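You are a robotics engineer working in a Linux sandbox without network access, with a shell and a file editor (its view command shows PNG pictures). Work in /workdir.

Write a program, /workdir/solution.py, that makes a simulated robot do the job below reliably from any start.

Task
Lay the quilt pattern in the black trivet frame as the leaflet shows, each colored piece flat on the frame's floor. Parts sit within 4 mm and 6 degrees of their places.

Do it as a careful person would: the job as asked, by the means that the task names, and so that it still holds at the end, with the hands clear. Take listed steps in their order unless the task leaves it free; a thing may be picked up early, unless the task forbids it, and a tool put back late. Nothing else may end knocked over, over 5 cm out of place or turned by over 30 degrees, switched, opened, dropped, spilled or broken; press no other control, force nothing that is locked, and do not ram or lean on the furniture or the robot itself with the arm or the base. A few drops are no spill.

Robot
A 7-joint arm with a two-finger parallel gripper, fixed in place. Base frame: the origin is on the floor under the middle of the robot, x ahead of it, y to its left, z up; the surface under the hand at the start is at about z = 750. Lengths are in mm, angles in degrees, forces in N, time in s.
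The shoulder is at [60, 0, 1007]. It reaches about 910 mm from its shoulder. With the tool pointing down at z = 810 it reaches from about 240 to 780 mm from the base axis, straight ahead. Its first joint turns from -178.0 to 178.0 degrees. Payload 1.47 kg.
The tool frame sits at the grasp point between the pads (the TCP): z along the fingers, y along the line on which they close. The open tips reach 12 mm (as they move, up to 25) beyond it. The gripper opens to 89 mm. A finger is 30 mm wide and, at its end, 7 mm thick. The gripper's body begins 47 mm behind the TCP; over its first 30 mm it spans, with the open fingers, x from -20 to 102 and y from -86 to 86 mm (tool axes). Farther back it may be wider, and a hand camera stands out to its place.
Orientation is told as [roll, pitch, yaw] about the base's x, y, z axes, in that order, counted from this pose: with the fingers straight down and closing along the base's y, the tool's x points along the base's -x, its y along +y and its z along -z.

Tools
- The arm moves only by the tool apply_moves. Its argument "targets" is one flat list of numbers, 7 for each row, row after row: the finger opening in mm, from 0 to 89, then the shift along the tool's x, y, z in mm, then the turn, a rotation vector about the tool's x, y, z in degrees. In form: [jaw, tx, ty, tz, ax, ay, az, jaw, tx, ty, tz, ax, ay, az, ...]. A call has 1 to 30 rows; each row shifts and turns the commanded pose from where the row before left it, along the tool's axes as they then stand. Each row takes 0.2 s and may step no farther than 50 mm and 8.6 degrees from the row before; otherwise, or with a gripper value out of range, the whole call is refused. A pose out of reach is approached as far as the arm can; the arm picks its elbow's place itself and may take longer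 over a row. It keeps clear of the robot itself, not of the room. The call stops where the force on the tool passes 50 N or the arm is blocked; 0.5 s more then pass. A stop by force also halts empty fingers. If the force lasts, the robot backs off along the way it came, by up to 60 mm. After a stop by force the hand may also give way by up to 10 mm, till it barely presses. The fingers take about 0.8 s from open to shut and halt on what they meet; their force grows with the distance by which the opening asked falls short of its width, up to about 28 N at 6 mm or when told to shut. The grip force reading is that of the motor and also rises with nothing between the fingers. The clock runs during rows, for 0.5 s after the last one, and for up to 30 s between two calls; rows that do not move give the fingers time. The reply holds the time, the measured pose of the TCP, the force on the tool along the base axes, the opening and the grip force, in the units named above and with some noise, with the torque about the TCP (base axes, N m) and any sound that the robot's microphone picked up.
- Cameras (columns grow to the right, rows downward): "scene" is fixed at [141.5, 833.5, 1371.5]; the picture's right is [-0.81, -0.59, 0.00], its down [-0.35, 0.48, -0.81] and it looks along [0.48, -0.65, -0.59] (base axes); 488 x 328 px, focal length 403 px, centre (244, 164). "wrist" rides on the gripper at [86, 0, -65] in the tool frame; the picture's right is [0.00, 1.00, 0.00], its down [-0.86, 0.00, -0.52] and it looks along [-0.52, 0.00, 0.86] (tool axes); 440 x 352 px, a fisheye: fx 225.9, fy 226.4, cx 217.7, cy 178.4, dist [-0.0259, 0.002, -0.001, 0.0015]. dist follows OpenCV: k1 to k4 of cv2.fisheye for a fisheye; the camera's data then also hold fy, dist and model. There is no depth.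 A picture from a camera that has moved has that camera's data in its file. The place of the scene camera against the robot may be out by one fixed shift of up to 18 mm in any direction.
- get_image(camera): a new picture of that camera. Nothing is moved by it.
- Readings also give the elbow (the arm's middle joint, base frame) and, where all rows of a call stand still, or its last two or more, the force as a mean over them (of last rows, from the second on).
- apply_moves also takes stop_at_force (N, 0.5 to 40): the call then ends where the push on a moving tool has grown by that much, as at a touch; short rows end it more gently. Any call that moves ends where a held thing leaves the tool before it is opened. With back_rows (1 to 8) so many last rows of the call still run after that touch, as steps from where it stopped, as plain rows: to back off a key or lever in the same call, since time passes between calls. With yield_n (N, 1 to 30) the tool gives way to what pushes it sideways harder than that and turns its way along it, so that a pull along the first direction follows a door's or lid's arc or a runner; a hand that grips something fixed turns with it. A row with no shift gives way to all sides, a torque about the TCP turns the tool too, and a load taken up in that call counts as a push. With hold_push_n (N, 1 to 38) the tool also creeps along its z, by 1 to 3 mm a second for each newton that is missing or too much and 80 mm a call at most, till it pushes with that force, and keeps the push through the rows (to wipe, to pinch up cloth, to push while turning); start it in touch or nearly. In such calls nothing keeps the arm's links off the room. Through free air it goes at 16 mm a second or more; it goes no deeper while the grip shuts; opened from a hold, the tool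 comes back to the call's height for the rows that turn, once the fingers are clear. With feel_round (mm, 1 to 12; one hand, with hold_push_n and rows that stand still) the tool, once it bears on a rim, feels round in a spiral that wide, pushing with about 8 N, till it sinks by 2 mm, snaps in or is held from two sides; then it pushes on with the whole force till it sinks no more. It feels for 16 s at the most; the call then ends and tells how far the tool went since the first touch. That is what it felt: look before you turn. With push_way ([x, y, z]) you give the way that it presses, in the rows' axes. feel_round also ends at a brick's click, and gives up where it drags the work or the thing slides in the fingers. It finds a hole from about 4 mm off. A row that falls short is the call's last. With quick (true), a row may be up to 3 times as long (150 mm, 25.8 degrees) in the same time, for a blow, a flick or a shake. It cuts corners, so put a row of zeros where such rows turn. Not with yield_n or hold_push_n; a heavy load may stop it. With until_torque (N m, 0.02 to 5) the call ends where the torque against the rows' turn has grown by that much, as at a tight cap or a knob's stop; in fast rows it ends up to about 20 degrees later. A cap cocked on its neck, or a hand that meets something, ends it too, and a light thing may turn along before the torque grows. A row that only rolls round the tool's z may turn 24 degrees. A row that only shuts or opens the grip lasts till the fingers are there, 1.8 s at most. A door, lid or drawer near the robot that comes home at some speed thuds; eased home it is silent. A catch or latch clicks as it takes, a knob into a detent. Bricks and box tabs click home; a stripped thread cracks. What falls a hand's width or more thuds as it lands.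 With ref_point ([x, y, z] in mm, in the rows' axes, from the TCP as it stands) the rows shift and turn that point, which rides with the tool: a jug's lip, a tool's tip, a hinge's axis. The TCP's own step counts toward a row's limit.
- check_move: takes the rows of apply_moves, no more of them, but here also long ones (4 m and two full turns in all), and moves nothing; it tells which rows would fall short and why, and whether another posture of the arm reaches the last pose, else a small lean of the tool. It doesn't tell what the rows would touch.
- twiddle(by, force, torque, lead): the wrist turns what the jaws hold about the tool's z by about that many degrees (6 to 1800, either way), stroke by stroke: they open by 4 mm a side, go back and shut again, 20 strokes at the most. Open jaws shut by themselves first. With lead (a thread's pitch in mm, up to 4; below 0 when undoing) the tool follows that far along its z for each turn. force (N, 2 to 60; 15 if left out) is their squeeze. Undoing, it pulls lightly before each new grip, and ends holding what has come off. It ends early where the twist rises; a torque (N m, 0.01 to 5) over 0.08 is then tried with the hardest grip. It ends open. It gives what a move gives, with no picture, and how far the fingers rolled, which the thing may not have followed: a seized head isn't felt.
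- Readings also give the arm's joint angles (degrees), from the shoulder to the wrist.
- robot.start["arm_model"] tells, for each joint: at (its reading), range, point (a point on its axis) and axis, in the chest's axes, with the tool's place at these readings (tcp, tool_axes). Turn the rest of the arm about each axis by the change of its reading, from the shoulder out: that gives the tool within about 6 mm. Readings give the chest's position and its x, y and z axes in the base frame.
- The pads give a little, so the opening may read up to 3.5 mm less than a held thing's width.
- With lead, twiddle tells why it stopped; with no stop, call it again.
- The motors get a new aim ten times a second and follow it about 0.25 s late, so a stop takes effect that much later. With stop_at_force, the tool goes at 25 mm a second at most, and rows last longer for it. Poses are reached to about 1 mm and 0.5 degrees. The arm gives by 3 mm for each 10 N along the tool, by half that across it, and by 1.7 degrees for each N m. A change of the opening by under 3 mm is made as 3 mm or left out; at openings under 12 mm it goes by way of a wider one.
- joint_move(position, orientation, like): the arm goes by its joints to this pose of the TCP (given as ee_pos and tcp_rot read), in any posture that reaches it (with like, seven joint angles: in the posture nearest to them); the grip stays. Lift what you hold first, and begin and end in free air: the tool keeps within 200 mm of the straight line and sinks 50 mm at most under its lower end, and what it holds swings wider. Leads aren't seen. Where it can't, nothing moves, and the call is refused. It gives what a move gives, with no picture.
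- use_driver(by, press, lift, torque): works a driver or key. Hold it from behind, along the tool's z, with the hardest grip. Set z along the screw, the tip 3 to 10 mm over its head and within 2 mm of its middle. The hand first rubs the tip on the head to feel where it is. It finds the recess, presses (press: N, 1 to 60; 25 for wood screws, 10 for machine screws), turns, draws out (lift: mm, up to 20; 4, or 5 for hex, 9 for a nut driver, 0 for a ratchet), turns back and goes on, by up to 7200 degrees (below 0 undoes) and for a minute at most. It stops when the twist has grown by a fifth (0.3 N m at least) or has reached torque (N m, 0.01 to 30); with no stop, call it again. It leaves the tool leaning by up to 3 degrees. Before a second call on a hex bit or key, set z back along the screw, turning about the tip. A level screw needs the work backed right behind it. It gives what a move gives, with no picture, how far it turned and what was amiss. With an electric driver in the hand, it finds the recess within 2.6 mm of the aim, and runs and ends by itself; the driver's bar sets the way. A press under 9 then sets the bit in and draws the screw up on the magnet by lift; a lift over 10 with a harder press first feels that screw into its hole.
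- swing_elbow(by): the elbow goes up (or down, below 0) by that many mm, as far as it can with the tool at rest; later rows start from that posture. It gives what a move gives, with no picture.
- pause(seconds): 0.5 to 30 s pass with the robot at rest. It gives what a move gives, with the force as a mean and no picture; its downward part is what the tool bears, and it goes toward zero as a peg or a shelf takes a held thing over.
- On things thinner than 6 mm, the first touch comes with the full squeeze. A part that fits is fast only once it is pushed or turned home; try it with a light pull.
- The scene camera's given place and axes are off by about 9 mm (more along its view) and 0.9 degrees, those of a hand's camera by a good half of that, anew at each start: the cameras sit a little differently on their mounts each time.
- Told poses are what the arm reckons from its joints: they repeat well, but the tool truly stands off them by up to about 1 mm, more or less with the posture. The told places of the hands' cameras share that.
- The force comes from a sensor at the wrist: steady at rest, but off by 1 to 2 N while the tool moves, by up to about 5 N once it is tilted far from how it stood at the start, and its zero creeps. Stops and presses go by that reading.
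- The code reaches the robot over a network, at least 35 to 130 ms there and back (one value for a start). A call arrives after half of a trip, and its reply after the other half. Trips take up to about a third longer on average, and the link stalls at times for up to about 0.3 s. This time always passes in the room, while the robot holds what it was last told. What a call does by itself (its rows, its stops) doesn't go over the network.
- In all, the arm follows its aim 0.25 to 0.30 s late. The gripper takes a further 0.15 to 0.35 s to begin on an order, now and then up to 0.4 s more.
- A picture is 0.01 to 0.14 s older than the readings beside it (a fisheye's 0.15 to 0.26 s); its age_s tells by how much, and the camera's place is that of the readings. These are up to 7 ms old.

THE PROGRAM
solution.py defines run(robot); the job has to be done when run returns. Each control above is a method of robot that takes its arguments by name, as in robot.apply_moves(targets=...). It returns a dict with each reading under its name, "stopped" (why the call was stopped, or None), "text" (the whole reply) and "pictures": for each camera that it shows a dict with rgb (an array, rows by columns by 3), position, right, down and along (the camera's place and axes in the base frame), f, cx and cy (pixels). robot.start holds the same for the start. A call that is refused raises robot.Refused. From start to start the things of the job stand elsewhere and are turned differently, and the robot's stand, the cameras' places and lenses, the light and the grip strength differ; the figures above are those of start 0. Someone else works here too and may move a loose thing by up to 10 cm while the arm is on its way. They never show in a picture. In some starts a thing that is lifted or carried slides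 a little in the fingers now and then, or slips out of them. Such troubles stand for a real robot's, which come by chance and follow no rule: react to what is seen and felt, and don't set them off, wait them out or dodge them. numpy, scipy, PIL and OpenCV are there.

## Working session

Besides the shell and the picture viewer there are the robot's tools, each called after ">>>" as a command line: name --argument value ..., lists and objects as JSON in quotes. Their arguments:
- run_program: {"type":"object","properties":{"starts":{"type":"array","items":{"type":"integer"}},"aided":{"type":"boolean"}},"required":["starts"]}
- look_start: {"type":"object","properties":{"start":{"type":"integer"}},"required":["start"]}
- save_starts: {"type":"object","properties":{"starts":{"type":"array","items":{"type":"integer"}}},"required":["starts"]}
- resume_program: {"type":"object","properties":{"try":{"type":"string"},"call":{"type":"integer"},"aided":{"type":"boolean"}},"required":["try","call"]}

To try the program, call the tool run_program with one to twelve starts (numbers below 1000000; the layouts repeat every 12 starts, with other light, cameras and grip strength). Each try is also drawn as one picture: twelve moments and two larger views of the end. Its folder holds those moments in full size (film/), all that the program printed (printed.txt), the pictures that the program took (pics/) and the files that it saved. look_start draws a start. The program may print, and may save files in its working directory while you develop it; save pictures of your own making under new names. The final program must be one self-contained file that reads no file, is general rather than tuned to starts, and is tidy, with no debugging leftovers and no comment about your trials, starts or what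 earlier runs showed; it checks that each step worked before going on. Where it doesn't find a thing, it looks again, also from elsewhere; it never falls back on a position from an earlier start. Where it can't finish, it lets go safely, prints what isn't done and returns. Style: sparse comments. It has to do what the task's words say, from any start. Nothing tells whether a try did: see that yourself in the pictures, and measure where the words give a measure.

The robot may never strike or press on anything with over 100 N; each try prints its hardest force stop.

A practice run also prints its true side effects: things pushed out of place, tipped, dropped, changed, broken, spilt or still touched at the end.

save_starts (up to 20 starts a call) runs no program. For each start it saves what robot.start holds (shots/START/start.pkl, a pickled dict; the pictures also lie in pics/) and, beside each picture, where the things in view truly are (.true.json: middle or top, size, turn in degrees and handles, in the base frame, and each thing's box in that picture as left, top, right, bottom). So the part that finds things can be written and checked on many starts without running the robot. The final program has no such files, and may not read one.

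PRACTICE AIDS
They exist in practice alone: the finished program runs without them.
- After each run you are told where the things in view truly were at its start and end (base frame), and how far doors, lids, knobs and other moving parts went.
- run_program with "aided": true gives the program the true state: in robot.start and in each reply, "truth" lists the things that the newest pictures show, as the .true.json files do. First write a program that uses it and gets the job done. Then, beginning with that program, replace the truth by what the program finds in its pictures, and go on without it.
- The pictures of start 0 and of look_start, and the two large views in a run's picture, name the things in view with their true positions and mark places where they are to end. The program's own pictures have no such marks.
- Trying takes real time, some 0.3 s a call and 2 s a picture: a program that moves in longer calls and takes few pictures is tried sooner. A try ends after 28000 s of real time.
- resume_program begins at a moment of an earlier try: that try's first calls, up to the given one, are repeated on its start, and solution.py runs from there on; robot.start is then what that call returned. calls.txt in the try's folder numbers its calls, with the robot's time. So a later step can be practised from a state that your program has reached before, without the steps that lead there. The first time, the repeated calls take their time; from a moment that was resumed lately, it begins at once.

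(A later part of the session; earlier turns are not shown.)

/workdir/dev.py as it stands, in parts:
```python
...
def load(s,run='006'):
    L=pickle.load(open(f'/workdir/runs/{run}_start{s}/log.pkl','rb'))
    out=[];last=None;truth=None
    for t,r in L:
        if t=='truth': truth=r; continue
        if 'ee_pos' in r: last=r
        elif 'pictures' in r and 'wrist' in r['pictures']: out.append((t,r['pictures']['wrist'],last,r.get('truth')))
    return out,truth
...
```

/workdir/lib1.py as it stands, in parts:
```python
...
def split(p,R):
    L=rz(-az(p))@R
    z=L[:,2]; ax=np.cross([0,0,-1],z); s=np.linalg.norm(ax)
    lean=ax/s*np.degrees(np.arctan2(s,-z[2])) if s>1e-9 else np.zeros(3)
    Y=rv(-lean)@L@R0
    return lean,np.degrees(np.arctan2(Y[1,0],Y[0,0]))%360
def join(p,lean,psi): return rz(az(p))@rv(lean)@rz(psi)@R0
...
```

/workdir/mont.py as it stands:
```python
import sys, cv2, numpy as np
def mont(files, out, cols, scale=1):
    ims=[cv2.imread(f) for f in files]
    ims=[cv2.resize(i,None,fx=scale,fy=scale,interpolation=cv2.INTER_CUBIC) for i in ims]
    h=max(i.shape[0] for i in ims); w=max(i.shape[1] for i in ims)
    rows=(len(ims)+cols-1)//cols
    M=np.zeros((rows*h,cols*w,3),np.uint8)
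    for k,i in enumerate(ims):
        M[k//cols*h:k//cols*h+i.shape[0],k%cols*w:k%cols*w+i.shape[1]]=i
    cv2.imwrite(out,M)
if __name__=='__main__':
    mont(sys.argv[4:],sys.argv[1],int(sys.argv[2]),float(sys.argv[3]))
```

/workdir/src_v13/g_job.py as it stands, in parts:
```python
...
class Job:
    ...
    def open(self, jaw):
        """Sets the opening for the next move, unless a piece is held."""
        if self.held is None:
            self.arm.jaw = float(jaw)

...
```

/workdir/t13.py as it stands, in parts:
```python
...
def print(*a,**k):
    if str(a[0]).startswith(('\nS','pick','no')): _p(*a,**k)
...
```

View /workdir/runs/061_start141/film.png

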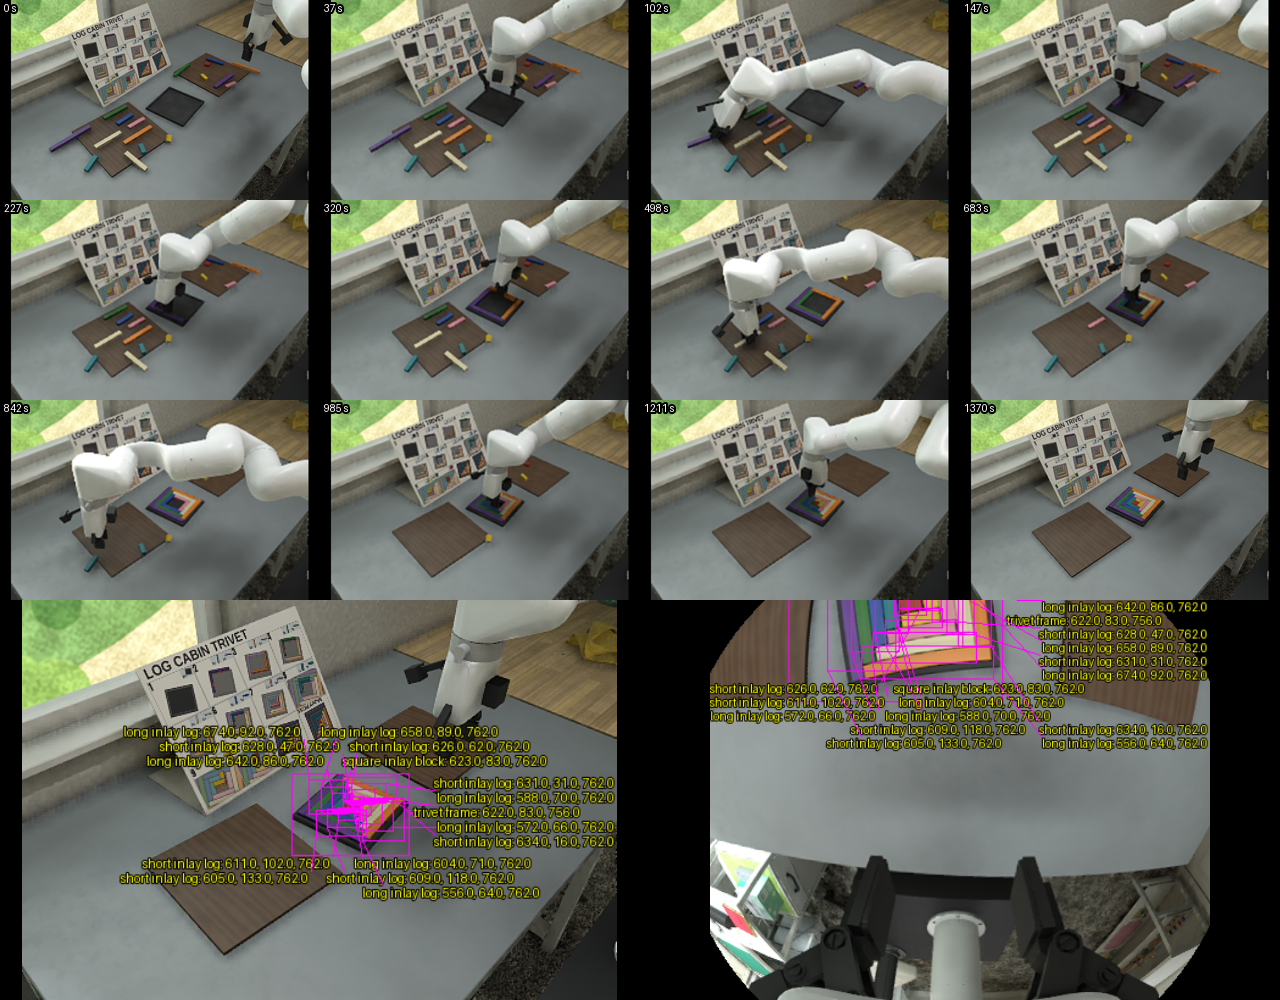

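>>> run_program --starts '[148,149,150,151,152,153,154,155,156,157,158,159]'

```text
start 148: the program ran to its end; ended at 1324 s after 1056 calls; force stops 0; side effects: none; picture: runs/062_start148/film.png
truly, at the start (base frame, mm): trivet frame middle [622.0, 114.0, 756.0], turned -83.0 degrees; square inlay block middle [517.0, -296.0, 764.0], turned -12.0 degrees; short inlay log middle [489.0, 271.0, 764.0], turned -82.0 degrees; long inlay log middle [465.0, -125.0, 762.0], turned 66.0 degrees; short inlay log middle [655.0, 528.0, 761.0], turned -57.0 degrees; long inlay log middle [693.0, 469.0, 763.0], turned 24.0 degrees; short inlay log middle [663.0, -280.0, 764.0], turned -41.0 degrees; long inlay log middle [648.0, 238.0, 758.0], turned -178.0 degrees; short inlay log middle [642.0, 338.0, 764.0], turned -77.0 degrees; long inlay log middle [711.0, -184.0, 764.0], turned -44.0 degrees; short inlay log middle [523.0, 538.0, 756.0], turned 33.0 degrees; long inlay log middle [565.0, 429.0, 764.0], turned -82.0 degrees; short inlay log middle [676.0, 346.0, 764.0], turned -82.0 degrees; long inlay log middle [650.0, -59.0, 764.0], turned 132.0 degrees; short inlay log middle [529.0, 333.0, 764.0], turned -82.0 degrees; long inlay log middle [583.0, -213.0, 764.0], turned -82.0 degrees
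truly, at the end (base frame, mm): trivet frame middle [622.0, 114.0, 756.0], turned -83.0 degrees; square inlay block middle [623.0, 114.0, 762.0], turned 6.0 degrees; short inlay log middle [624.0, 94.0, 762.0], turned -173.0 degrees; long inlay log middle [602.0, 105.0, 762.0], turned 97.0 degrees; short inlay log middle [612.0, 134.0, 762.0], turned -173.0 degrees; long inlay log middle [642.0, 115.0, 762.0], turned 97.0 degrees; short inlay log middle [625.0, 77.0, 762.0], turned 7.0 degrees; long inlay log middle [587.0, 103.0, 762.0], turned -83.0 degrees; short inlay log middle [610.0, 149.0, 762.0], turned -173.0 degrees; long inlay log middle [658.0, 118.0, 762.0], turned 97.0 degrees; short inlay log middle [628.0, 62.0, 762.0], turned 7.0 degrees; long inlay log middle [571.0, 100.0, 762.0], turned -83.0 degrees; short inlay log middle [608.0, 165.0, 762.0], turned -173.0 degrees; long inlay log middle [673.0, 120.0, 762.0], turned -83.0 degrees; short inlay log middle [629.0, 46.0, 762.0], turned -173.0 degrees; long inlay log middle [555.0, 98.0, 762.0], turned 97.0 degrees
The quilt is laid.

start 149: the program ran to its end; ended at 1376 s after 1086 calls; force stops 0; side effects: none; picture: runs/062_start149/film.png
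truly, at the start (base frame, mm): trivet frame middle [487.0, 68.0, 756.0], turned 71.0 degrees; square inlay block middle [584.0, -325.0, 764.0], turned 2.0 degrees; short inlay log middle [503.0, 237.0, 764.0], turned -90.0 degrees; long inlay log middle [730.0, -137.0, 764.0], turned -10.0 degrees; short inlay log middle [470.0, 473.0, 758.0], turned -168.0 degrees; long inlay log middle [699.0, 399.0, 764.0], turned -90.0 degrees; short inlay log middle [660.0, -308.0, 764.0], turned -165.0 degrees; long inlay log middle [612.0, 269.0, 764.0], turned 104.0 degrees; short inlay log middle [699.0, 212.0, 764.0], turned 1.0 degrees; long inlay log middle [690.0, -204.0, 764.0], turned -90.0 degrees; short inlay log middle [650.0, 383.0, 764.0], turned -90.0 degrees; long inlay log middle [648.0, 477.0, 759.0], turned -15.0 degrees; short inlay log middle [721.0, 312.0, 764.0], turned 50.0 degrees; long inlay log middle [658.0, -80.0, 764.0], turned -174.0 degrees; short inlay log middle [552.0, 293.0, 764.0], turned -90.0 degrees; long inlay log middle [594.0, -224.0, 764.0], turned -100.0 degrees
truly, at the end (base frame, mm): trivet frame middle [487.0, 68.0, 756.0], turned 71.0 degrees; square inlay block middle [487.0, 68.0, 762.0], turned -17.0 degrees; short inlay log middle [481.0, 48.0, 762.0], turned 161.0 degrees; long inlay log middle [465.0, 69.0, 762.0], turned -109.0 degrees; short inlay log middle [487.0, 90.0, 762.0], turned 161.0 degrees; long inlay log middle [506.0, 61.0, 762.0], turned -109.0 degrees; short inlay log middle [475.0, 33.0, 762.0], turned 161.0 degrees; long inlay log middle [450.0, 73.0, 762.0], turned 71.0 degrees; short inlay log middle [492.0, 105.0, 762.0], turned -19.0 degrees; long inlay log middle [521.0, 56.0, 762.0],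 turned 71.0 degrees; short inlay log middle [470.0, 19.0, 762.0], turned 161.0 degrees; long inlay log middle [435.0, 78.0, 762.0], turned -109.0 degrees; short inlay log middle [496.0, 121.0, 762.0], turned -19.0 degrees; long inlay log middle [536.0, 51.0, 762.0], turned -109.0 degrees; short inlay log middle [465.0, 4.0, 762.0], turned 161.0 degrees; long inlay log middle [419.0, 82.0, 762.0], turned 71.0 degrees
The quilt is laid.

start 150: the program ran to its end; ended at 1437 s after 1107 calls; force stops 0; side effects: none; picture: runs/062_start150/film.png
truly, at the start (base frame, mm): trivet frame middle [512.0, 107.0, 756.0], turned -16.0 degrees; square inlay block middle [696.0, -264.0, 764.0], turned -13.0 degrees; short inlay log middle [467.0, 256.0, 759.0], turned -94.0 degrees; long inlay log middle [455.0, -168.0, 758.0], turned 82.0 degrees; short inlay log middle [472.0, 537.0, 756.0], turned 139.0 degrees; long inlay log middle [732.0, 438.0, 763.0], turned 6.0 degrees; short inlay log middle [643.0, -225.0, 764.0], turned 37.0 degrees; long inlay log middle [601.0, 311.0, 764.0], turned -90.0 degrees; short inlay log middle [650.0, 319.0, 764.0], turned -90.0 degrees; long inlay log middle [714.0, -146.0, 764.0], turned -96.0 degrees; short inlay log middle [696.0, 497.0, 764.0], turned -153.0 degrees; long inlay log middle [572.0, 461.0, 764.0], turned 76.0 degrees; short inlay log middle [723.0, 361.0, 764.0], turned -127.0 degrees; long inlay log middle [686.0, -34.0, 764.0], turned -49.0 degrees; short inlay log middle [553.0, 308.0, 764.0], turned -89.0 degrees; long inlay log middle [529.0, -284.0, 764.0], turned -6.0 degrees
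truly, at the end (base frame, mm): trivet frame middle [512.0, 107.0, 756.0], turned -16.0 degrees; square inlay block middle [512.0, 106.0, 762.0], turned 72.0 degrees; short inlay log middle [507.0, 87.0, 762.0], turned 164.0 degrees; long inlay log middle [490.0, 106.0, 762.0], turned -106.0 degrees; short inlay log middle [511.0, 129.0, 762.0], turned -17.0 degrees; long inlay log middle [532.0, 100.0, 762.0], turned 74.0 degrees; short inlay log middle [501.0, 72.0, 762.0], turned -16.0 degrees; long inlay log middle [475.0, 110.0, 762.0], turned -106.0 degrees; short inlay log middle [515.0, 144.0, 762.0], turned 164.0 degrees; long inlay log middle [547.0, 96.0, 762.0], turned 74.0 degrees; short inlay log middle [497.0, 57.0, 762.0], turned 164.0 degrees; long inlay log middle [460.0, 114.0, 762.0], turned 74.0 degrees; short inlay log middle [519.0, 160.0, 762.0], turned 164.0 degrees; long inlay log middle [562.0, 93.0, 762.0], turned 74.0 degrees; short inlay log middle [493.0, 41.0, 762.0], turned 164.0 degrees; long inlay log middle [444.0, 119.0, 762.0], turned 74.0 degrees
The quilt is laid.

start 151: the program ran to its end; ended at 1421 s after 1116 calls; force stops 0; side effects: none; picture: runs/062_start151/film.png
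truly, at the start (base frame, mm): trivet frame middle [607.0, 124.0, 756.0], turned -179.0 degrees; square inlay block middle [688.0, -301.0, 761.0], turned -119.0 degrees; short inlay log middle [547.0, 267.0, 764.0], turned -171.0 degrees; long inlay log middle [538.0, -103.0, 764.0], turned -168.0 degrees; short inlay log middle [574.0, 431.0, 764.0], turned 170.0 degrees; long inlay log middle [756.0, 470.0, 756.0], turned 103.0 degrees; short inlay log middle [623.0, -271.0, 764.0], turned 126.0 degrees; long inlay log middle [630.0, 358.0, 764.0], turned -170.0 degrees; short inlay log middle [677.0, 232.0, 758.0], turned 180.0 degrees; long inlay log middle [689.0, -179.0, 764.0], turned 66.0 degrees; short inlay log middle [650.0, 433.0, 764.0], turned -90.0 degrees; long inlay log middle [731.0, 543.0, 756.0], turned -15.0 degrees; short inlay log middle [699.0, 335.0, 764.0], turned -90.0 degrees; long inlay log middle [484.0, -63.0, 764.0], turned 91.0 degrees; short inlay log middle [520.0, 349.0, 764.0], turned 167.0 degrees; long inlay log middle [512.0, -180.0, 764.0], turned 172.0 degrees
truly, at the end (base frame, mm): trivet frame middle [607.0, 124.0, 756.0], turned -179.0 degrees; square inlay block middle [607.0, 124.0, 762.0], turned -89.0 degrees; short inlay log middle [608.0, 103.0, 762.0], turned -179.0 degrees; long inlay log middle [586.0, 116.0, 762.0], turned -89.0 degrees; short inlay log middle [599.0, 144.0, 762.0], turned -179.0 degrees; long inlay log middle [628.0, 124.0, 762.0], turned 91.0 degrees; short inlay log middle [606.0, 87.0, 762.0], turned -179.0 degrees; long inlay log middle [570.0, 116.0, 762.0], turned -89.0 degrees; short inlay log middle [599.0, 160.0, 762.0], turned -179.0 degrees; long inlay log middle [643.0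, 124.0, 762.0], turned 91.0 degrees; short inlay log middle [607.0, 71.0, 762.0], turned -179.0 degrees; long inlay log middle [554.0, 115.0, 762.0], turned 91.0 degrees; short inlay log middle [598.0, 176.0, 762.0], turned 1.0 degrees; long inlay log middle [659.0, 125.0, 762.0], turned -89.0 degrees; short inlay log middle [608.0, 56.0, 762.0], turned -179.0 degrees; long inlay log middle [539.0, 115.0, 762.0], turned -89.0 degrees
The quilt is laid.

start 152: the program ran to its end; ended at 1388 s after 1073 calls; force stops 0; side effects: none; picture: runs/062_start152/film.png
truly, at the start (base frame, mm): trivet frame middle [634.0, 70.0, 756.0], turned 158.0 degrees; square inlay block middle [651.0, -355.0, 756.0], turned 4.0 degrees; short inlay log middle [515.0, 270.0, 764.0], turned -13.0 degrees; long inlay log middle [631.0, -121.0, 764.0], turned -152.0 degrees; short inlay log middle [638.0, 488.0, 756.0], turned 2.0 degrees; long inlay log middle [744.0, 393.0, 761.0], turned -146.0 degrees; short inlay log middle [499.0, -348.0, 756.0], turned 173.0 degrees; long inlay log middle [605.0, 239.0, 764.0], turned -109.0 degrees; short inlay log middle [650.0, 269.0, 764.0], turned -90.0 degrees; long inlay log middle [696.0, -194.0, 764.0], turned -90.0 degrees; short inlay log middle [637.0, 409.0, 764.0], turned 89.0 degrees; long inlay log middle [601.0, 383.0, 764.0], turned -90.0 degrees; short inlay log middle [699.0, 285.0, 764.0], turned -90.0 degrees; long inlay log middle [729.0, -311.0, 764.0], turned -83.0 degrees; short inlay log middle [552.0, 293.0, 764.0], turned -90.0 degrees; long inlay log middle [584.0, -232.0, 764.0], turned -90.0 degrees
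truly, at the end (base frame, mm): trivet frame middle [634.0, 70.0, 756.0], turned 158.0 degrees; square inlay block middle [634.0, 70.0, 762.0], turned 68.0 degrees; short inlay log middle [627.0, 51.0, 762.0], turned -22.0 degrees; long inlay log middle [612.0, 71.0, 762.0], turned -112.0 degrees; short inlay log middle [634.0, 92.0, 762.0], turned 158.0 degrees; long inlay log middle [653.0, 63.0, 762.0], turned -112.0 degrees; short inlay log middle [620.0, 37.0, 762.0], turned 158.0 degrees; long inlay log middle [598.0, 77.0, 762.0], turned -112.0 degrees; short inlay log middle [641.0, 107.0, 762.0], turned 158.0 degrees; long inlay log middle [668.0, 57.0, 762.0], turned 68.0 degrees; short inlay log middle [615.0, 21.0, 762.0], turned -22.0 degrees; long inlay log middle [583.0, 83.0, 762.0], turned -112.0 degrees; short inlay log middle [646.0, 122.0, 762.0], turned 158.0 degrees; long inlay log middle [682.0, 51.0, 762.0], turned 68.0 degrees; short inlay log middle [608.0, 7.0, 762.0], turned 158.0 degrees; long inlay log middle [568.0, 89.0, 762.0], turned 68.0 degrees
The quilt is laid.

start 153: the program ran to its end; ended at 1862 s after 1408 calls; force stops 0; side effects: none; picture: runs/062_start153/film.png
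truly, at the start (base frame, mm): trivet frame middle [622.0, 83.0, 756.0], turned -170.0 degrees; square inlay block middle [708.0, -238.0, 764.0], turned -164.0 degrees; short inlay log middle [517.0, 235.0, 763.0], turned -53.0 degrees; long inlay log middle [655.0, -142.0, 764.0], turned -19.0 degrees; short inlay log middle [545.0, 332.0, 764.0], turned -25.0 degrees; long inlay log middle [617.0, 483.0, 761.0], turned 109.0 degrees; short inlay log middle [539.0, -178.0, 764.0], turned -103.0 degrees; long inlay log middle [648.0, 266.0, 764.0], turned -94.0 degrees; short inlay log middle [693.0, 283.0, 764.0], turned 91.0 degrees; long inlay log middle [699.0, -286.0, 764.0], turned 12.0 degrees; short inlay log middle [524.0, 380.0, 764.0], turned 6.0 degrees; long inlay log middle [655.0, 387.0, 764.0], turned -94.0 degrees; short inlay log middle [747.0, 283.0, 764.0], turned -94.0 degrees; long inlay log middle [761.0, -114.0, 764.0], turned 97.0 degrees; short inlay log middle [601.0, 300.0, 764.0], turned -94.0 degrees; long inlay log middle [567.0, -349.0, 762.0], turned -166.0 degrees
truly, at the end (base frame, mm): trivet frame middle [622.0, 83.0, 756.0], turned -170.0 degrees; square inlay block middle [622.0, 84.0, 762.0], turned -80.0 degrees; short inlay log middle [627.0, 62.0, 762.0], turned 10.0 degrees; long inlay log middle [603.0, 72.0, 762.0], turned -80.0 degrees; short inlay log middle [612.0, 103.0, 762.0], turned 10.0 degrees; long inlay log middle [643.0, 86.0, 762.0], turned -80.0 degrees; short inlay log middle [629.0, 47.0, 762.0], turned 10.0 degrees; long inlay log middle [587.0, 70.0, 762.0], turned 100.0 degrees; short inlay log middle [607.0, 118.0, 762.0], turned 10.0 degrees; long inlay log middle [658.0, 90.0, 762.0],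 turned -80.0 degrees; short inlay log middle [631.0, 31.0, 762.0], turned 10.0 degrees; long inlay log middle [572.0, 67.0, 762.0], turned 100.0 degrees; short inlay log middle [605.0, 134.0, 762.0], turned -170.0 degrees; long inlay log middle [674.0, 93.0, 762.0], turned 100.0 degrees; short inlay log middle [634.0, 16.0, 762.0], turned -170.0 degrees; long inlay log middle [556.0, 63.0, 762.0], turned 100.0 degrees
The quilt is laid.

start 154: the program ran to its end; ended at 1296 s after 1044 calls; force stops 0; side effects: none; picture: runs/062_start154/film.png
truly, at the start (base frame, mm): trivet frame middle [578.0, 91.0, 756.0], turned -108.0 degrees; square inlay block middle [503.0, -290.0, 764.0], turned -85.0 degrees; short inlay log middle [486.0, 280.0, 764.0], turned 6.0 degrees; long inlay log middle [723.0, -101.0, 764.0], turned 20.0 degrees; short inlay log middle [744.0, 385.0, 761.0], turned -20.0 degrees; long inlay log middle [505.0, 536.0, 756.0], turned -165.0 degrees; short inlay log middle [662.0, -205.0, 764.0], turned 4.0 degrees; long inlay log middle [594.0, 343.0, 764.0], turned 112.0 degrees; short inlay log middle [655.0, 256.0, 764.0], turned 117.0 degrees; long inlay log middle [713.0, -287.0, 764.0], turned -56.0 degrees; short inlay log middle [723.0, 535.0, 761.0], turned -110.0 degrees; long inlay log middle [602.0, 451.0, 764.0], turned 102.0 degrees; short inlay log middle [699.0, 335.0, 764.0], turned -90.0 degrees; long inlay log middle [486.0, -93.0, 764.0], turned -88.0 degrees; short inlay log middle [552.0, 343.0, 764.0], turned -90.0 degrees; long inlay log middle [587.0, -290.0, 764.0], turned -142.0 degrees
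truly, at the end (base frame, mm): trivet frame middle [578.0, 91.0, 756.0], turned -108.0 degrees; square inlay block middle [578.0, 91.0, 762.0], turned -108.0 degrees; short inlay log middle [572.0, 71.0, 762.0], turned -18.0 degrees; long inlay log middle [555.0, 90.0, 762.0], turned -108.0 degrees; short inlay log middle [577.0, 113.0, 762.0], turned -18.0 degrees; long inlay log middle [597.0, 84.0, 762.0], turned -108.0 degrees; short inlay log middle [566.0, 56.0, 762.0], turned -18.0 degrees; long inlay log middle [541.0, 95.0, 762.0], turned 72.0 degrees; short inlay log middle [581.0, 128.0, 762.0], turned 162.0 degrees; long inlay log middle [612.0, 80.0, 762.0], turned 72.0 degrees; short inlay log middle [561.0, 42.0, 762.0], turned 162.0 degrees; long inlay log middle [526.0, 100.0, 762.0], turned 72.0 degrees; short inlay log middle [587.0, 143.0, 762.0], turned 162.0 degrees; long inlay log middle [627.0, 75.0, 762.0], turned 72.0 degrees; short inlay log middle [556.0, 26.0, 762.0], turned 162.0 degrees; long inlay log middle [510.0, 105.0, 762.0], turned -108.0 degrees
The quilt is laid.

start 155: the program ran to its end; ended at 1324 s after 1046 calls; force stops 0; side effects: none; picture: runs/062_start155/film.png
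truly, at the start (base frame, mm): trivet frame middle [508.0, 98.0, 756.0], turned 75.0 degrees; square inlay block middle [496.0, -166.0, 764.0], turned -78.0 degrees; short inlay log middle [625.0, 248.0, 762.0], turned -72.0 degrees; long inlay log middle [583.0, -97.0, 764.0], turned 160.0 degrees; short inlay log middle [526.0, 541.0, 756.0], turned 75.0 degrees; long inlay log middle [627.0, 524.0, 761.0], turned -49.0 degrees; short inlay log middle [590.0, -240.0, 764.0], turned -41.0 degrees; long inlay log middle [601.0, 311.0, 764.0], turned -90.0 degrees; short inlay log middle [650.0, 319.0, 764.0], turned -90.0 degrees; long inlay log middle [713.0, -229.0, 764.0], turned 115.0 degrees; short inlay log middle [737.0, 485.0, 763.0], turned -159.0 degrees; long inlay log middle [601.0, 433.0, 764.0], turned -90.0 degrees; short inlay log middle [701.0, 282.0, 764.0], turned 65.0 degrees; long inlay log middle [644.0, -123.0, 764.0], turned -89.0 degrees; short inlay log middle [552.0, 343.0, 764.0], turned -90.0 degrees; long inlay log middle [557.0, -290.0, 764.0], turned -1.0 degrees
truly, at the end (base frame, mm): trivet frame middle [508.0, 98.0, 756.0], turned 75.0 degrees; square inlay block middle [509.0, 97.0, 762.0], turned -15.0 degrees; short inlay log middle [503.0, 77.0, 762.0], turned -15.0 degrees; long inlay log middle [486.0, 96.0, 762.0], turned -105.0 degrees; short inlay log middle [505.0, 120.0, 762.0], turned -15.0 degrees; long inlay log middle [528.0, 92.0, 762.0], turned -105.0 degrees; short inlay log middle [499.0, 62.0, 762.0], turned -15.0 degrees; long inlay log middle [471.0, 100.0, 762.0], turned -105.0 degrees; short inlay log middle [511.0, 135.0, 762.0], turned 165.0 degrees; long inlay log middle [544.0, 88.0, 762.0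], turned -105.0 degrees; short inlay log middle [494.0, 47.0, 762.0], turned 165.0 degrees; long inlay log middle [456.0, 104.0, 762.0], turned -105.0 degrees; short inlay log middle [514.0, 150.0, 762.0], turned -15.0 degrees; long inlay log middle [559.0, 84.0, 762.0], turned 75.0 degrees; short inlay log middle [491.0, 32.0, 762.0], turned 165.0 degrees; long inlay log middle [441.0, 108.0, 762.0], turned 75.0 degrees
The quilt is laid.

start 156: the program ran to its end; ended at 1504 s after 1084 calls; force stops 0; side effects: none; picture: runs/062_start156/film.png
truly, at the start (base frame, mm): trivet frame middle [571.0, 110.0, 756.0], turned -90.0 degrees; square inlay block middle [683.0, -289.0, 763.0], turned 66.0 degrees; short inlay log middle [526.0, 257.0, 764.0], turned 84.0 degrees; long inlay log middle [573.0, -75.0, 764.0], turned -90.0 degrees; short inlay log middle [525.0, 467.0, 764.0], turned 143.0 degrees; long inlay log middle [670.0, 438.0, 764.0], turned -5.0 degrees; short inlay log middle [483.0, -250.0, 764.0], turned 103.0 degrees; long inlay log middle [601.0, 311.0, 764.0], turned -90.0 degrees; short inlay log middle [652.0, 245.0, 763.0], turned 82.0 degrees; long inlay log middle [704.0, -207.0, 764.0], turned 81.0 degrees; short inlay log middle [746.0, 379.0, 756.0], turned -103.0 degrees; long inlay log middle [684.0, 504.0, 764.0], turned -137.0 degrees; short inlay log middle [699.0, 335.0, 764.0], turned -90.0 degrees; long inlay log middle [632.0, -49.0, 764.0], turned 74.0 degrees; short inlay log middle [552.0, 343.0, 764.0], turned -90.0 degrees; long inlay log middle [565.0, -257.0, 764.0], turned -79.0 degrees
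truly, at the end (base frame, mm): trivet frame middle [571.0, 110.0, 756.0], turned -90.0 degrees; square inlay block middle [571.0, 111.0, 762.0], turned 90.0 degrees; short inlay log middle [572.0, 89.0, 762.0], turned 0.0 degrees; long inlay log middle [550.0, 102.0, 762.0], turned 90.0 degrees; short inlay log middle [564.0, 131.0, 762.0], turned 180.0 degrees; long inlay log middle [591.0, 109.0, 762.0], turned -90.0 degrees; short inlay log middle [571.0, 73.0, 762.0], turned 180.0 degrees; long inlay log middle [534.0, 103.0, 762.0], turned -90.0 degrees; short inlay log middle [563.0, 147.0, 762.0], turned 0.0 degrees; long inlay log middle [607.0, 110.0, 762.0], turned -90.0 degrees; short inlay log middle [571.0, 57.0, 762.0], turned 180.0 degrees; long inlay log middle [519.0, 103.0, 762.0], turned -90.0 degrees; short inlay log middle [563.0, 163.0, 762.0], turned 180.0 degrees; long inlay log middle [623.0, 110.0, 762.0], turned 90.0 degrees; short inlay log middle [571.0, 42.0, 762.0], turned 180.0 degrees; long inlay log middle [503.0, 102.0, 762.0], turned 90.0 degrees
The quilt is laid.

start 157: the program ran to its end; ended at 1236 s after 985 calls; force stops 0; side effects: none; picture: runs/062_start157/film.png
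truly, at the start (base frame, mm): trivet frame middle [481.0, 102.0, 756.0], turned -150.0 degrees; square inlay block middle [632.0, -130.0, 764.0], turned -157.0 degrees; short inlay log middle [504.0, 274.0, 764.0], turned -90.0 degrees; long inlay log middle [461.0, -85.0, 758.0], turned 81.0 degrees; short inlay log middle [531.0, 523.0, 756.0], turned 175.0 degrees; long inlay log middle [706.0, 461.0, 764.0], turned 86.0 degrees; short inlay log middle [548.0, -303.0, 761.0], turned -133.0 degrees; long inlay log middle [602.0, 299.0, 764.0], turned -90.0 degrees; short inlay log middle [655.0, 247.0, 764.0], turned -107.0 degrees; long inlay log middle [705.0, -185.0, 764.0], turned -161.0 degrees; short inlay log middle [650.0, 421.0, 764.0], turned -90.0 degrees; long inlay log middle [590.0, 420.0, 764.0], turned -89.0 degrees; short inlay log middle [700.0, 323.0, 764.0], turned -90.0 degrees; long inlay log middle [660.0, -40.0, 764.0], turned -132.0 degrees; short inlay log middle [553.0, 330.0, 764.0], turned -90.0 degrees; long inlay log middle [589.0, -189.0, 764.0], turned -90.0 degrees
truly, at the end (base frame, mm): trivet frame middle [481.0, 102.0, 756.0], turned -150.0 degrees; square inlay block middle [480.0, 103.0, 762.0], turned -60.0 degrees; short inlay log middle [492.0, 84.0, 762.0], turned -150.0 degrees; long inlay log middle [468.0, 84.0, 762.0], turned 120.0 degrees; short inlay log middle [464.0, 117.0, 762.0], turned -150.0 degrees; long inlay log middle [500.0, 112.0, 762.0], turned -60.0 degrees; short inlay log middle [499.0, 70.0, 762.0], turned -150.0 degrees; long inlay log middle [453.0, 77.0, 762.0], turned 120.0 degrees; short inlay log middle [457.0, 131.0, 762.0], turned -150.0 degrees; long inlay log middle [513.0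, 120.0, 762.0], turned 120.0 degrees; short inlay log middle [506.0, 56.0, 762.0], turned -150.0 degrees; long inlay log middle [439.0, 69.0, 762.0], turned 120.0 degrees; short inlay log middle [449.0, 144.0, 762.0], turned -150.0 degrees; long inlay log middle [527.0, 128.0, 762.0], turned 120.0 degrees; short inlay log middle [515.0, 43.0, 762.0], turned -150.0 degrees; long inlay log middle [426.0, 61.0, 762.0], turned -60.0 degrees
The quilt is laid.

start 158: the program ran to its end; ended at 1473 s after 1132 calls; force stops 0; side effects: none; picture: runs/062_start158/film.png
truly, at the start (base frame, mm): trivet frame middle [582.0, 50.0, 756.0], turned 75.0 degrees; square inlay block middle [690.0, -321.0, 764.0], turned 45.0 degrees; short inlay log middle [530.0, 187.0, 758.0], turned 159.0 degrees; long inlay log middle [731.0, -145.0, 764.0], turned -132.0 degrees; short inlay log middle [806.0, 332.0, 756.0], turned 113.0 degrees; long inlay log middle [786.0, 424.0, 762.0], turned 162.0 degrees; short inlay log middle [754.0, -313.0, 764.0], turned -73.0 degrees; long inlay log middle [534.0, 239.0, 764.0], turned -174.0 degrees; short inlay log middle [700.0, 269.0, 764.0], turned -90.0 degrees; long inlay log middle [747.0, -227.0, 764.0], turned 44.0 degrees; short inlay log middle [630.0, 427.0, 764.0], turned -49.0 degrees; long inlay log middle [526.0, 467.0, 756.0], turned -177.0 degrees; short inlay log middle [650.0, 231.0, 764.0], turned -73.0 degrees; long inlay log middle [684.0, -173.0, 764.0], turned -92.0 degrees; short inlay log middle [602.0, 293.0, 764.0], turned -90.0 degrees; long inlay log middle [639.0, -269.0, 764.0], turned -101.0 degrees
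truly, at the end (base frame, mm): trivet frame middle [582.0, 50.0, 756.0], turned 75.0 degrees; square inlay block middle [581.0, 49.0, 762.0], turned -15.0 degrees; short inlay log middle [577.0, 30.0, 762.0], turned 165.0 degrees; long inlay log middle [559.0, 47.0, 762.0], turned -105.0 degrees; short inlay log middle [579.0, 72.0, 762.0], turned -15.0 degrees; long inlay log middle [602.0, 45.0, 762.0], turned -105.0 degrees; short inlay log middle [572.0, 15.0, 762.0], turned 165.0 degrees; long inlay log middle [544.0, 53.0, 762.0], turned -105.0 degrees; short inlay log middle [584.0, 88.0, 762.0], turned 165.0 degrees; long inlay log middle [617.0, 40.0, 762.0], turned 75.0 degrees; short inlay log middle [568.0, 0.0, 762.0], turned -15.0 degrees; long inlay log middle [529.0, 57.0, 762.0], turned -105.0 degrees; short inlay log middle [588.0, 103.0, 762.0], turned 165.0 degrees; long inlay log middle [632.0, 37.0, 762.0], turned 75.0 degrees; short inlay log middle [564.0, -16.0, 762.0], turned 165.0 degrees; long inlay log middle [514.0, 61.0, 762.0], turned 75.0 degrees
The quilt is laid.

start 159: the program ran to its end; ended at 1333 s after 1084 calls; force stops 0; side effects: none; picture: runs/062_start159/film.png
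truly, at the start (base frame, mm): trivet frame middle [552.0, 106.0, 756.0], turned -92.0 degrees; square inlay block middle [572.0, -155.0, 764.0], turned 176.0 degrees; short inlay log middle [478.0, 283.0, 764.0], turned 67.0 degrees; long inlay log middle [579.0, -48.0, 764.0], turned 130.0 degrees; short inlay log middle [728.0, 516.0, 761.0], turned 23.0 degrees; long inlay log middle [512.0, 474.0, 764.0], turned 108.0 degrees; short inlay log middle [514.0, -262.0, 764.0], turned 27.0 degrees; long inlay log middle [601.0, 311.0, 764.0], turned -90.0 degrees; short inlay log middle [650.0, 319.0, 764.0], turned -90.0 degrees; long inlay log middle [690.0, -175.0, 764.0], turned -16.0 degrees; short inlay log middle [599.0, 462.0, 764.0], turned -1.0 degrees; long inlay log middle [554.0, 541.0, 761.0], turned -92.0 degrees; short inlay log middle [699.0, 335.0, 764.0], turned -90.0 degrees; long inlay log middle [637.0, -67.0, 764.0], turned -84.0 degrees; short inlay log middle [562.0, 271.0, 764.0], turned 86.0 degrees; long inlay log middle [682.0, -296.0, 761.0], turned 170.0 degrees
truly, at the end (base frame, mm): trivet frame middle [552.0, 106.0, 756.0], turned -92.0 degrees; square inlay block middle [551.0, 105.0, 762.0], turned -93.0 degrees; short inlay log middle [552.0, 84.0, 762.0], turned -2.0 degrees; long inlay log middle [531.0, 99.0, 762.0], turned -92.0 degrees; short inlay log middle [544.0, 126.0, 762.0], turned -2.0 degrees; long inlay log middle [573.0, 104.0, 762.0], turned 88.0 degrees; short inlay log middle [550.0, 69.0, 762.0], turned -2.0 degrees; long inlay log middle [515.0, 100.0, 762.0], turned -92.0 degrees; short inlay log middle [546.0, 142.0, 762.0], turned 178.0 degrees; long inlay log middle [588.0, 103.0, 762.0], turned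 88.0 degrees; short inlay log middle [549.0, 53.0, 762.0], turned -2.0 degrees; long inlay log middle [499.0, 100.0, 762.0], turned -92.0 degrees; short inlay log middle [546.0, 158.0, 762.0], turned 178.0 degrees; long inlay log middle [604.0, 103.0, 762.0], turned 88.0 degrees; short inlay log middle [549.0, 37.0, 762.0], turned -2.0 degrees; long inlay log middle [483.0, 101.0, 762.0], turned -92.0 degrees
The quilt is laid.
```

```bash
cd /workdir; cmp solution.py final_v13.py && echo same; F=""; for s in $(seq 148 159); do F="$F $(ls runs/062_start$s/pics/*_wrist.png | sort -V | tail -1)"; done; python3 mont.py v/a.png 4 0.9 $F; echo $F | tr ' ' '\n' | cut -d/ -f2,4 | tr '\n' ' '
```

```text
same
062_start148/1116_wrist.png 062_start149/1146_wrist.png 062_start150/1168_wrist.png 062_start151/1177_wrist.png 062_start152/1132_wrist.png 062_start153/1472_wrist.png 062_start154/1103_wrist.png 062_start155/1107_wrist.png 062_start156/1140_wrist.png 062_start157/1044_wrist.png 062_start158/1194_wrist.png 062_start159/1144_wrist.png 
```

View /workdir/v/a.png

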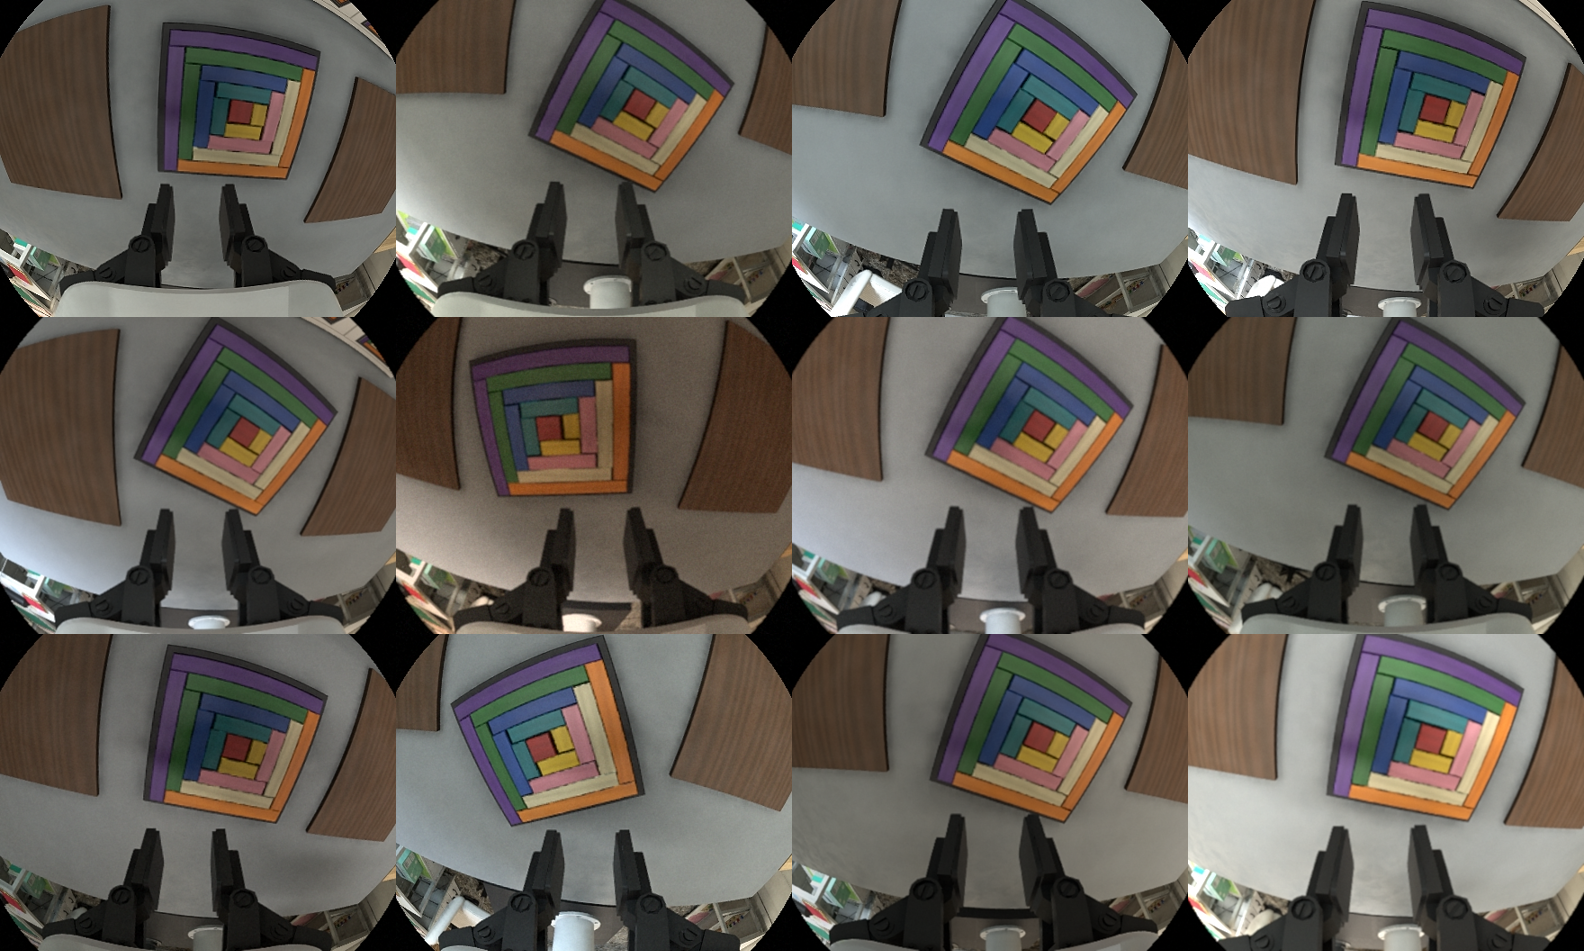

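View /workdir/runs/062_start153/film.png

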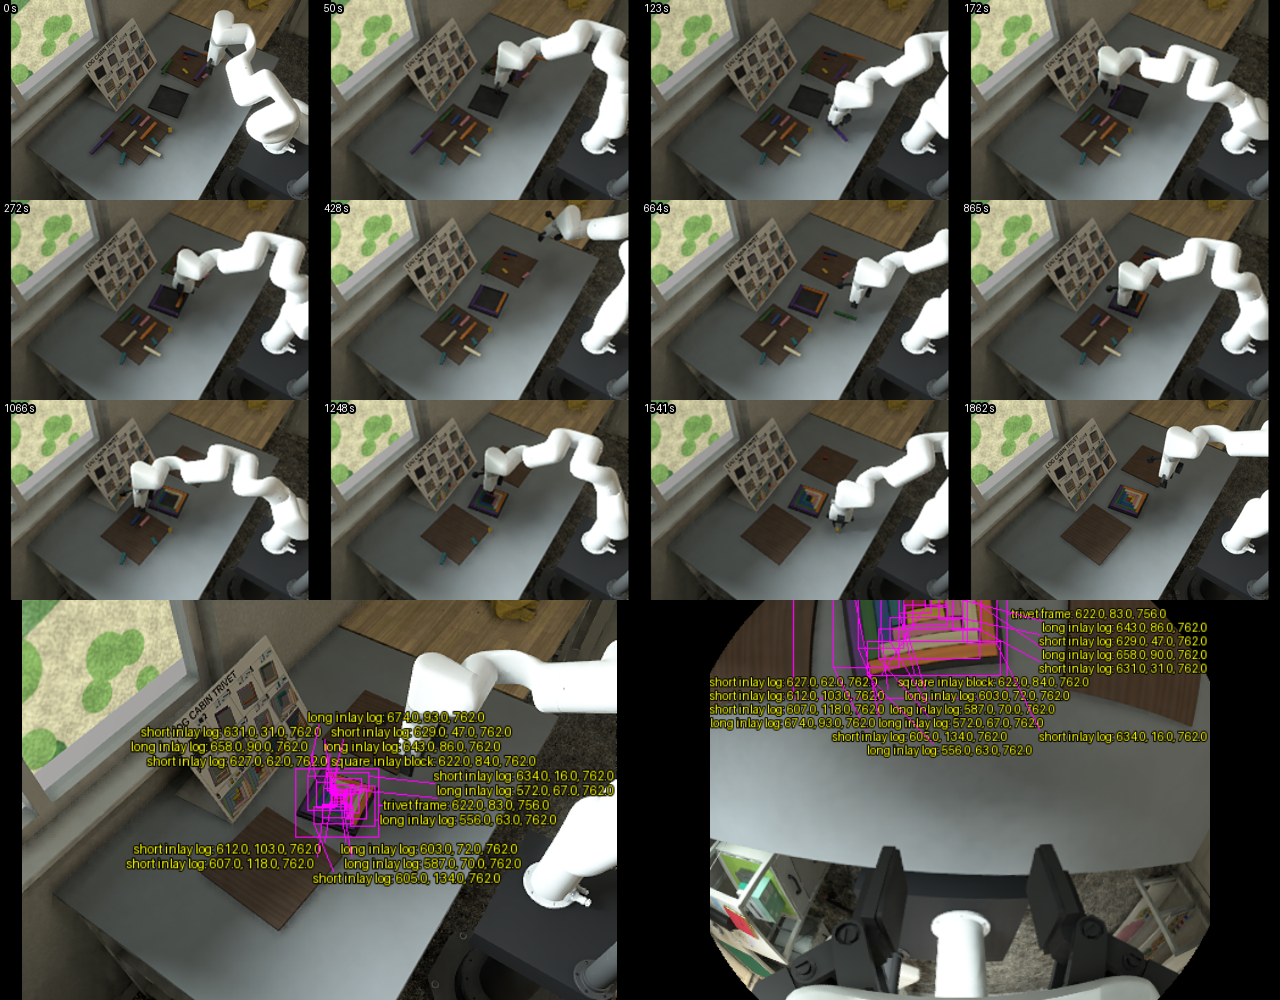

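```bash
cd /workdir && cat > t45.py <<'EOF'
import glob,json,sys,numpy as np,re
for s in range(148,160):
    d=f'runs/062_start{s}'
    T=[float(l.split()[1]) for l in open(d+'/calls.txt') if 'get_image' in l]
    F=sorted(glob.glob(d+'/pics/*_wrist.json'),key=lambda f:int(re.findall(r'(\d+)_wrist',f)[0]))[1:]
    P=np.array([json.load(open(f))['position'] for f in F])
    high=[(round(t),int(re.findall(r'(\d+)_wrist',f)[0])) for t,p,f in zip(T,P,F) if p[2]>1010 and t>80]
    print(s,len(F),'high pictures after the survey:',len(high),[h[0] for h in high[::10]])
    if s==153: print(' '.join(f"{re.findall(r'([0-9]+)_wrist',f)[0]}@{t:.0f}:{p[0]:.0f},{p[1]:.0f},{p[2]:.0f}" for t,p,f in zip(T,P,F) if 335<t<720 and p[2]<1010))
EOF
python3 t45.py
```

```text
148 156 high pictures after the survey: 0 []
149 163 high pictures after the survey: 0 []
150 169 high pictures after the survey: 0 []
151 165 high pictures after the survey: 0 []
152 155 high pictures after the survey: 0 []
153 263 high pictures after the survey: 60 [335, 358, 382, 405, 428, 982]
387@452:657,322,935 389@454:619,357,936 391@457:606,386,888 393@458:646,352,900 395@460:562,357,900 397@466:597,231,908 399@468:662,270,908 401@474:606,386,891 403@475:646,353,900 406@477:562,359,900 408@483:597,231,908 410@484:662,270,908 412@487:666,308,918 414@489:638,245,917 416@493:595,214,890 418@500:647,352,899 420@501:562,358,899 423@507:597,231,907 425@509:661,270,907 427@511:666,308,916 429@513:638,245,916 440@533:561,357,899 443@534:645,352,899 445@540:646,228,908 447@542:581,189,908 449@545:622,203,917 451@546:649,265,916 453@551:589,342,886 455@553:629,310,898 457@555:545,315,898 459@560:581,188,906 461@562:646,228,907 464@568:590,342,890 474@581:717,31,908 476@582:716,30,876 504@615:693,-8,894 506@616:681,55,894 508@619:821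,-83,898 510@620:807,-166,899 512@624:771,-201,887 522@635:688,5,904 524@637:688,8,875 545@663:463,105,899 548@664:476,23,899 550@666:495,78,881 558@678:686,8,905 560@680:687,8,874 593@717:713,41,894 595@719:650,29,894
154 148 high pictures after the survey: 0 []
155 153 high pictures after the survey: 0 []
156 162 high pictures after the survey: 0 []
157 150 high pictures after the survey: 0 []
158 165 high pictures after the survey: 0 []
159 161 high pictures after the survey: 0 []
```

```bash
cd /workdir && cmp solution.py final_v13.py && echo same && python3 lint.py; wc solution.py; grep -n "open(\|pickle\|truth\|imwrite\|np.save\|np.load" solution.py; ls runs | tail -14
```

```text
same
1653 lines; 0 over 120
triple blanks [] log 0
 1652 10094 77398 solution.py
1146:    def open(self, jaw):
1168:        self.open(30)
1172:        self.open(89)
1316:        self.open(grasp.jaw)
1490:        self.open(0)
1639:        self.open(60)
061_start1097
061_start141
062_start148
062_start149
062_start150
062_start151
062_start152
062_start153
062_start154
062_start155
062_start156
062_start157
062_start158
062_start159
```

```bash
cd /workdir && for d in runs/062_start*; do echo "$d: $(cat $d/printed.txt | tr '\n' '|' | cut -c1-200)  $(tail -1 $d/calls.txt | cut -c1-80)"; done; grep -n "#" solution.py | head -80
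```

```text
runs/062_start148: The quilt is laid.|  1056 1324.3 s apply_moves
runs/062_start149: The quilt is laid.|  1086 1375.4 s apply_moves
runs/062_start150: The quilt is laid.|  1107 1436.7 s apply_moves
runs/062_start151: The quilt is laid.|  1116 1421.4 s apply_moves
runs/062_start152: The quilt is laid.|  1073 1388.3 s apply_moves
runs/062_start153: The quilt is laid.|  1408 1862.2 s apply_moves
runs/062_start154: The quilt is laid.|  1044 1296.4 s apply_moves
runs/062_start155: The quilt is laid.|  1046 1324.3 s apply_moves
runs/062_start156: The quilt is laid.|  1084 1503.9 s apply_moves
runs/062_start157: The quilt is laid.|  985 1235.8 s apply_moves
runs/062_start158: The quilt is laid.|  1132 1472.9 s apply_moves
runs/062_start159: The quilt is laid.|  1084 1333.3 s apply_moves
163:# Per colour: (hue, saturation) from a lit top to a shaded side, spread, and brightness against the table's.
649:# Edges of the frame's wall: distance from the middle, height, range of view slopes, brighter side, least contrast.
1099:# Offset from the frame, then the tool's spin, pitch and roll.
```

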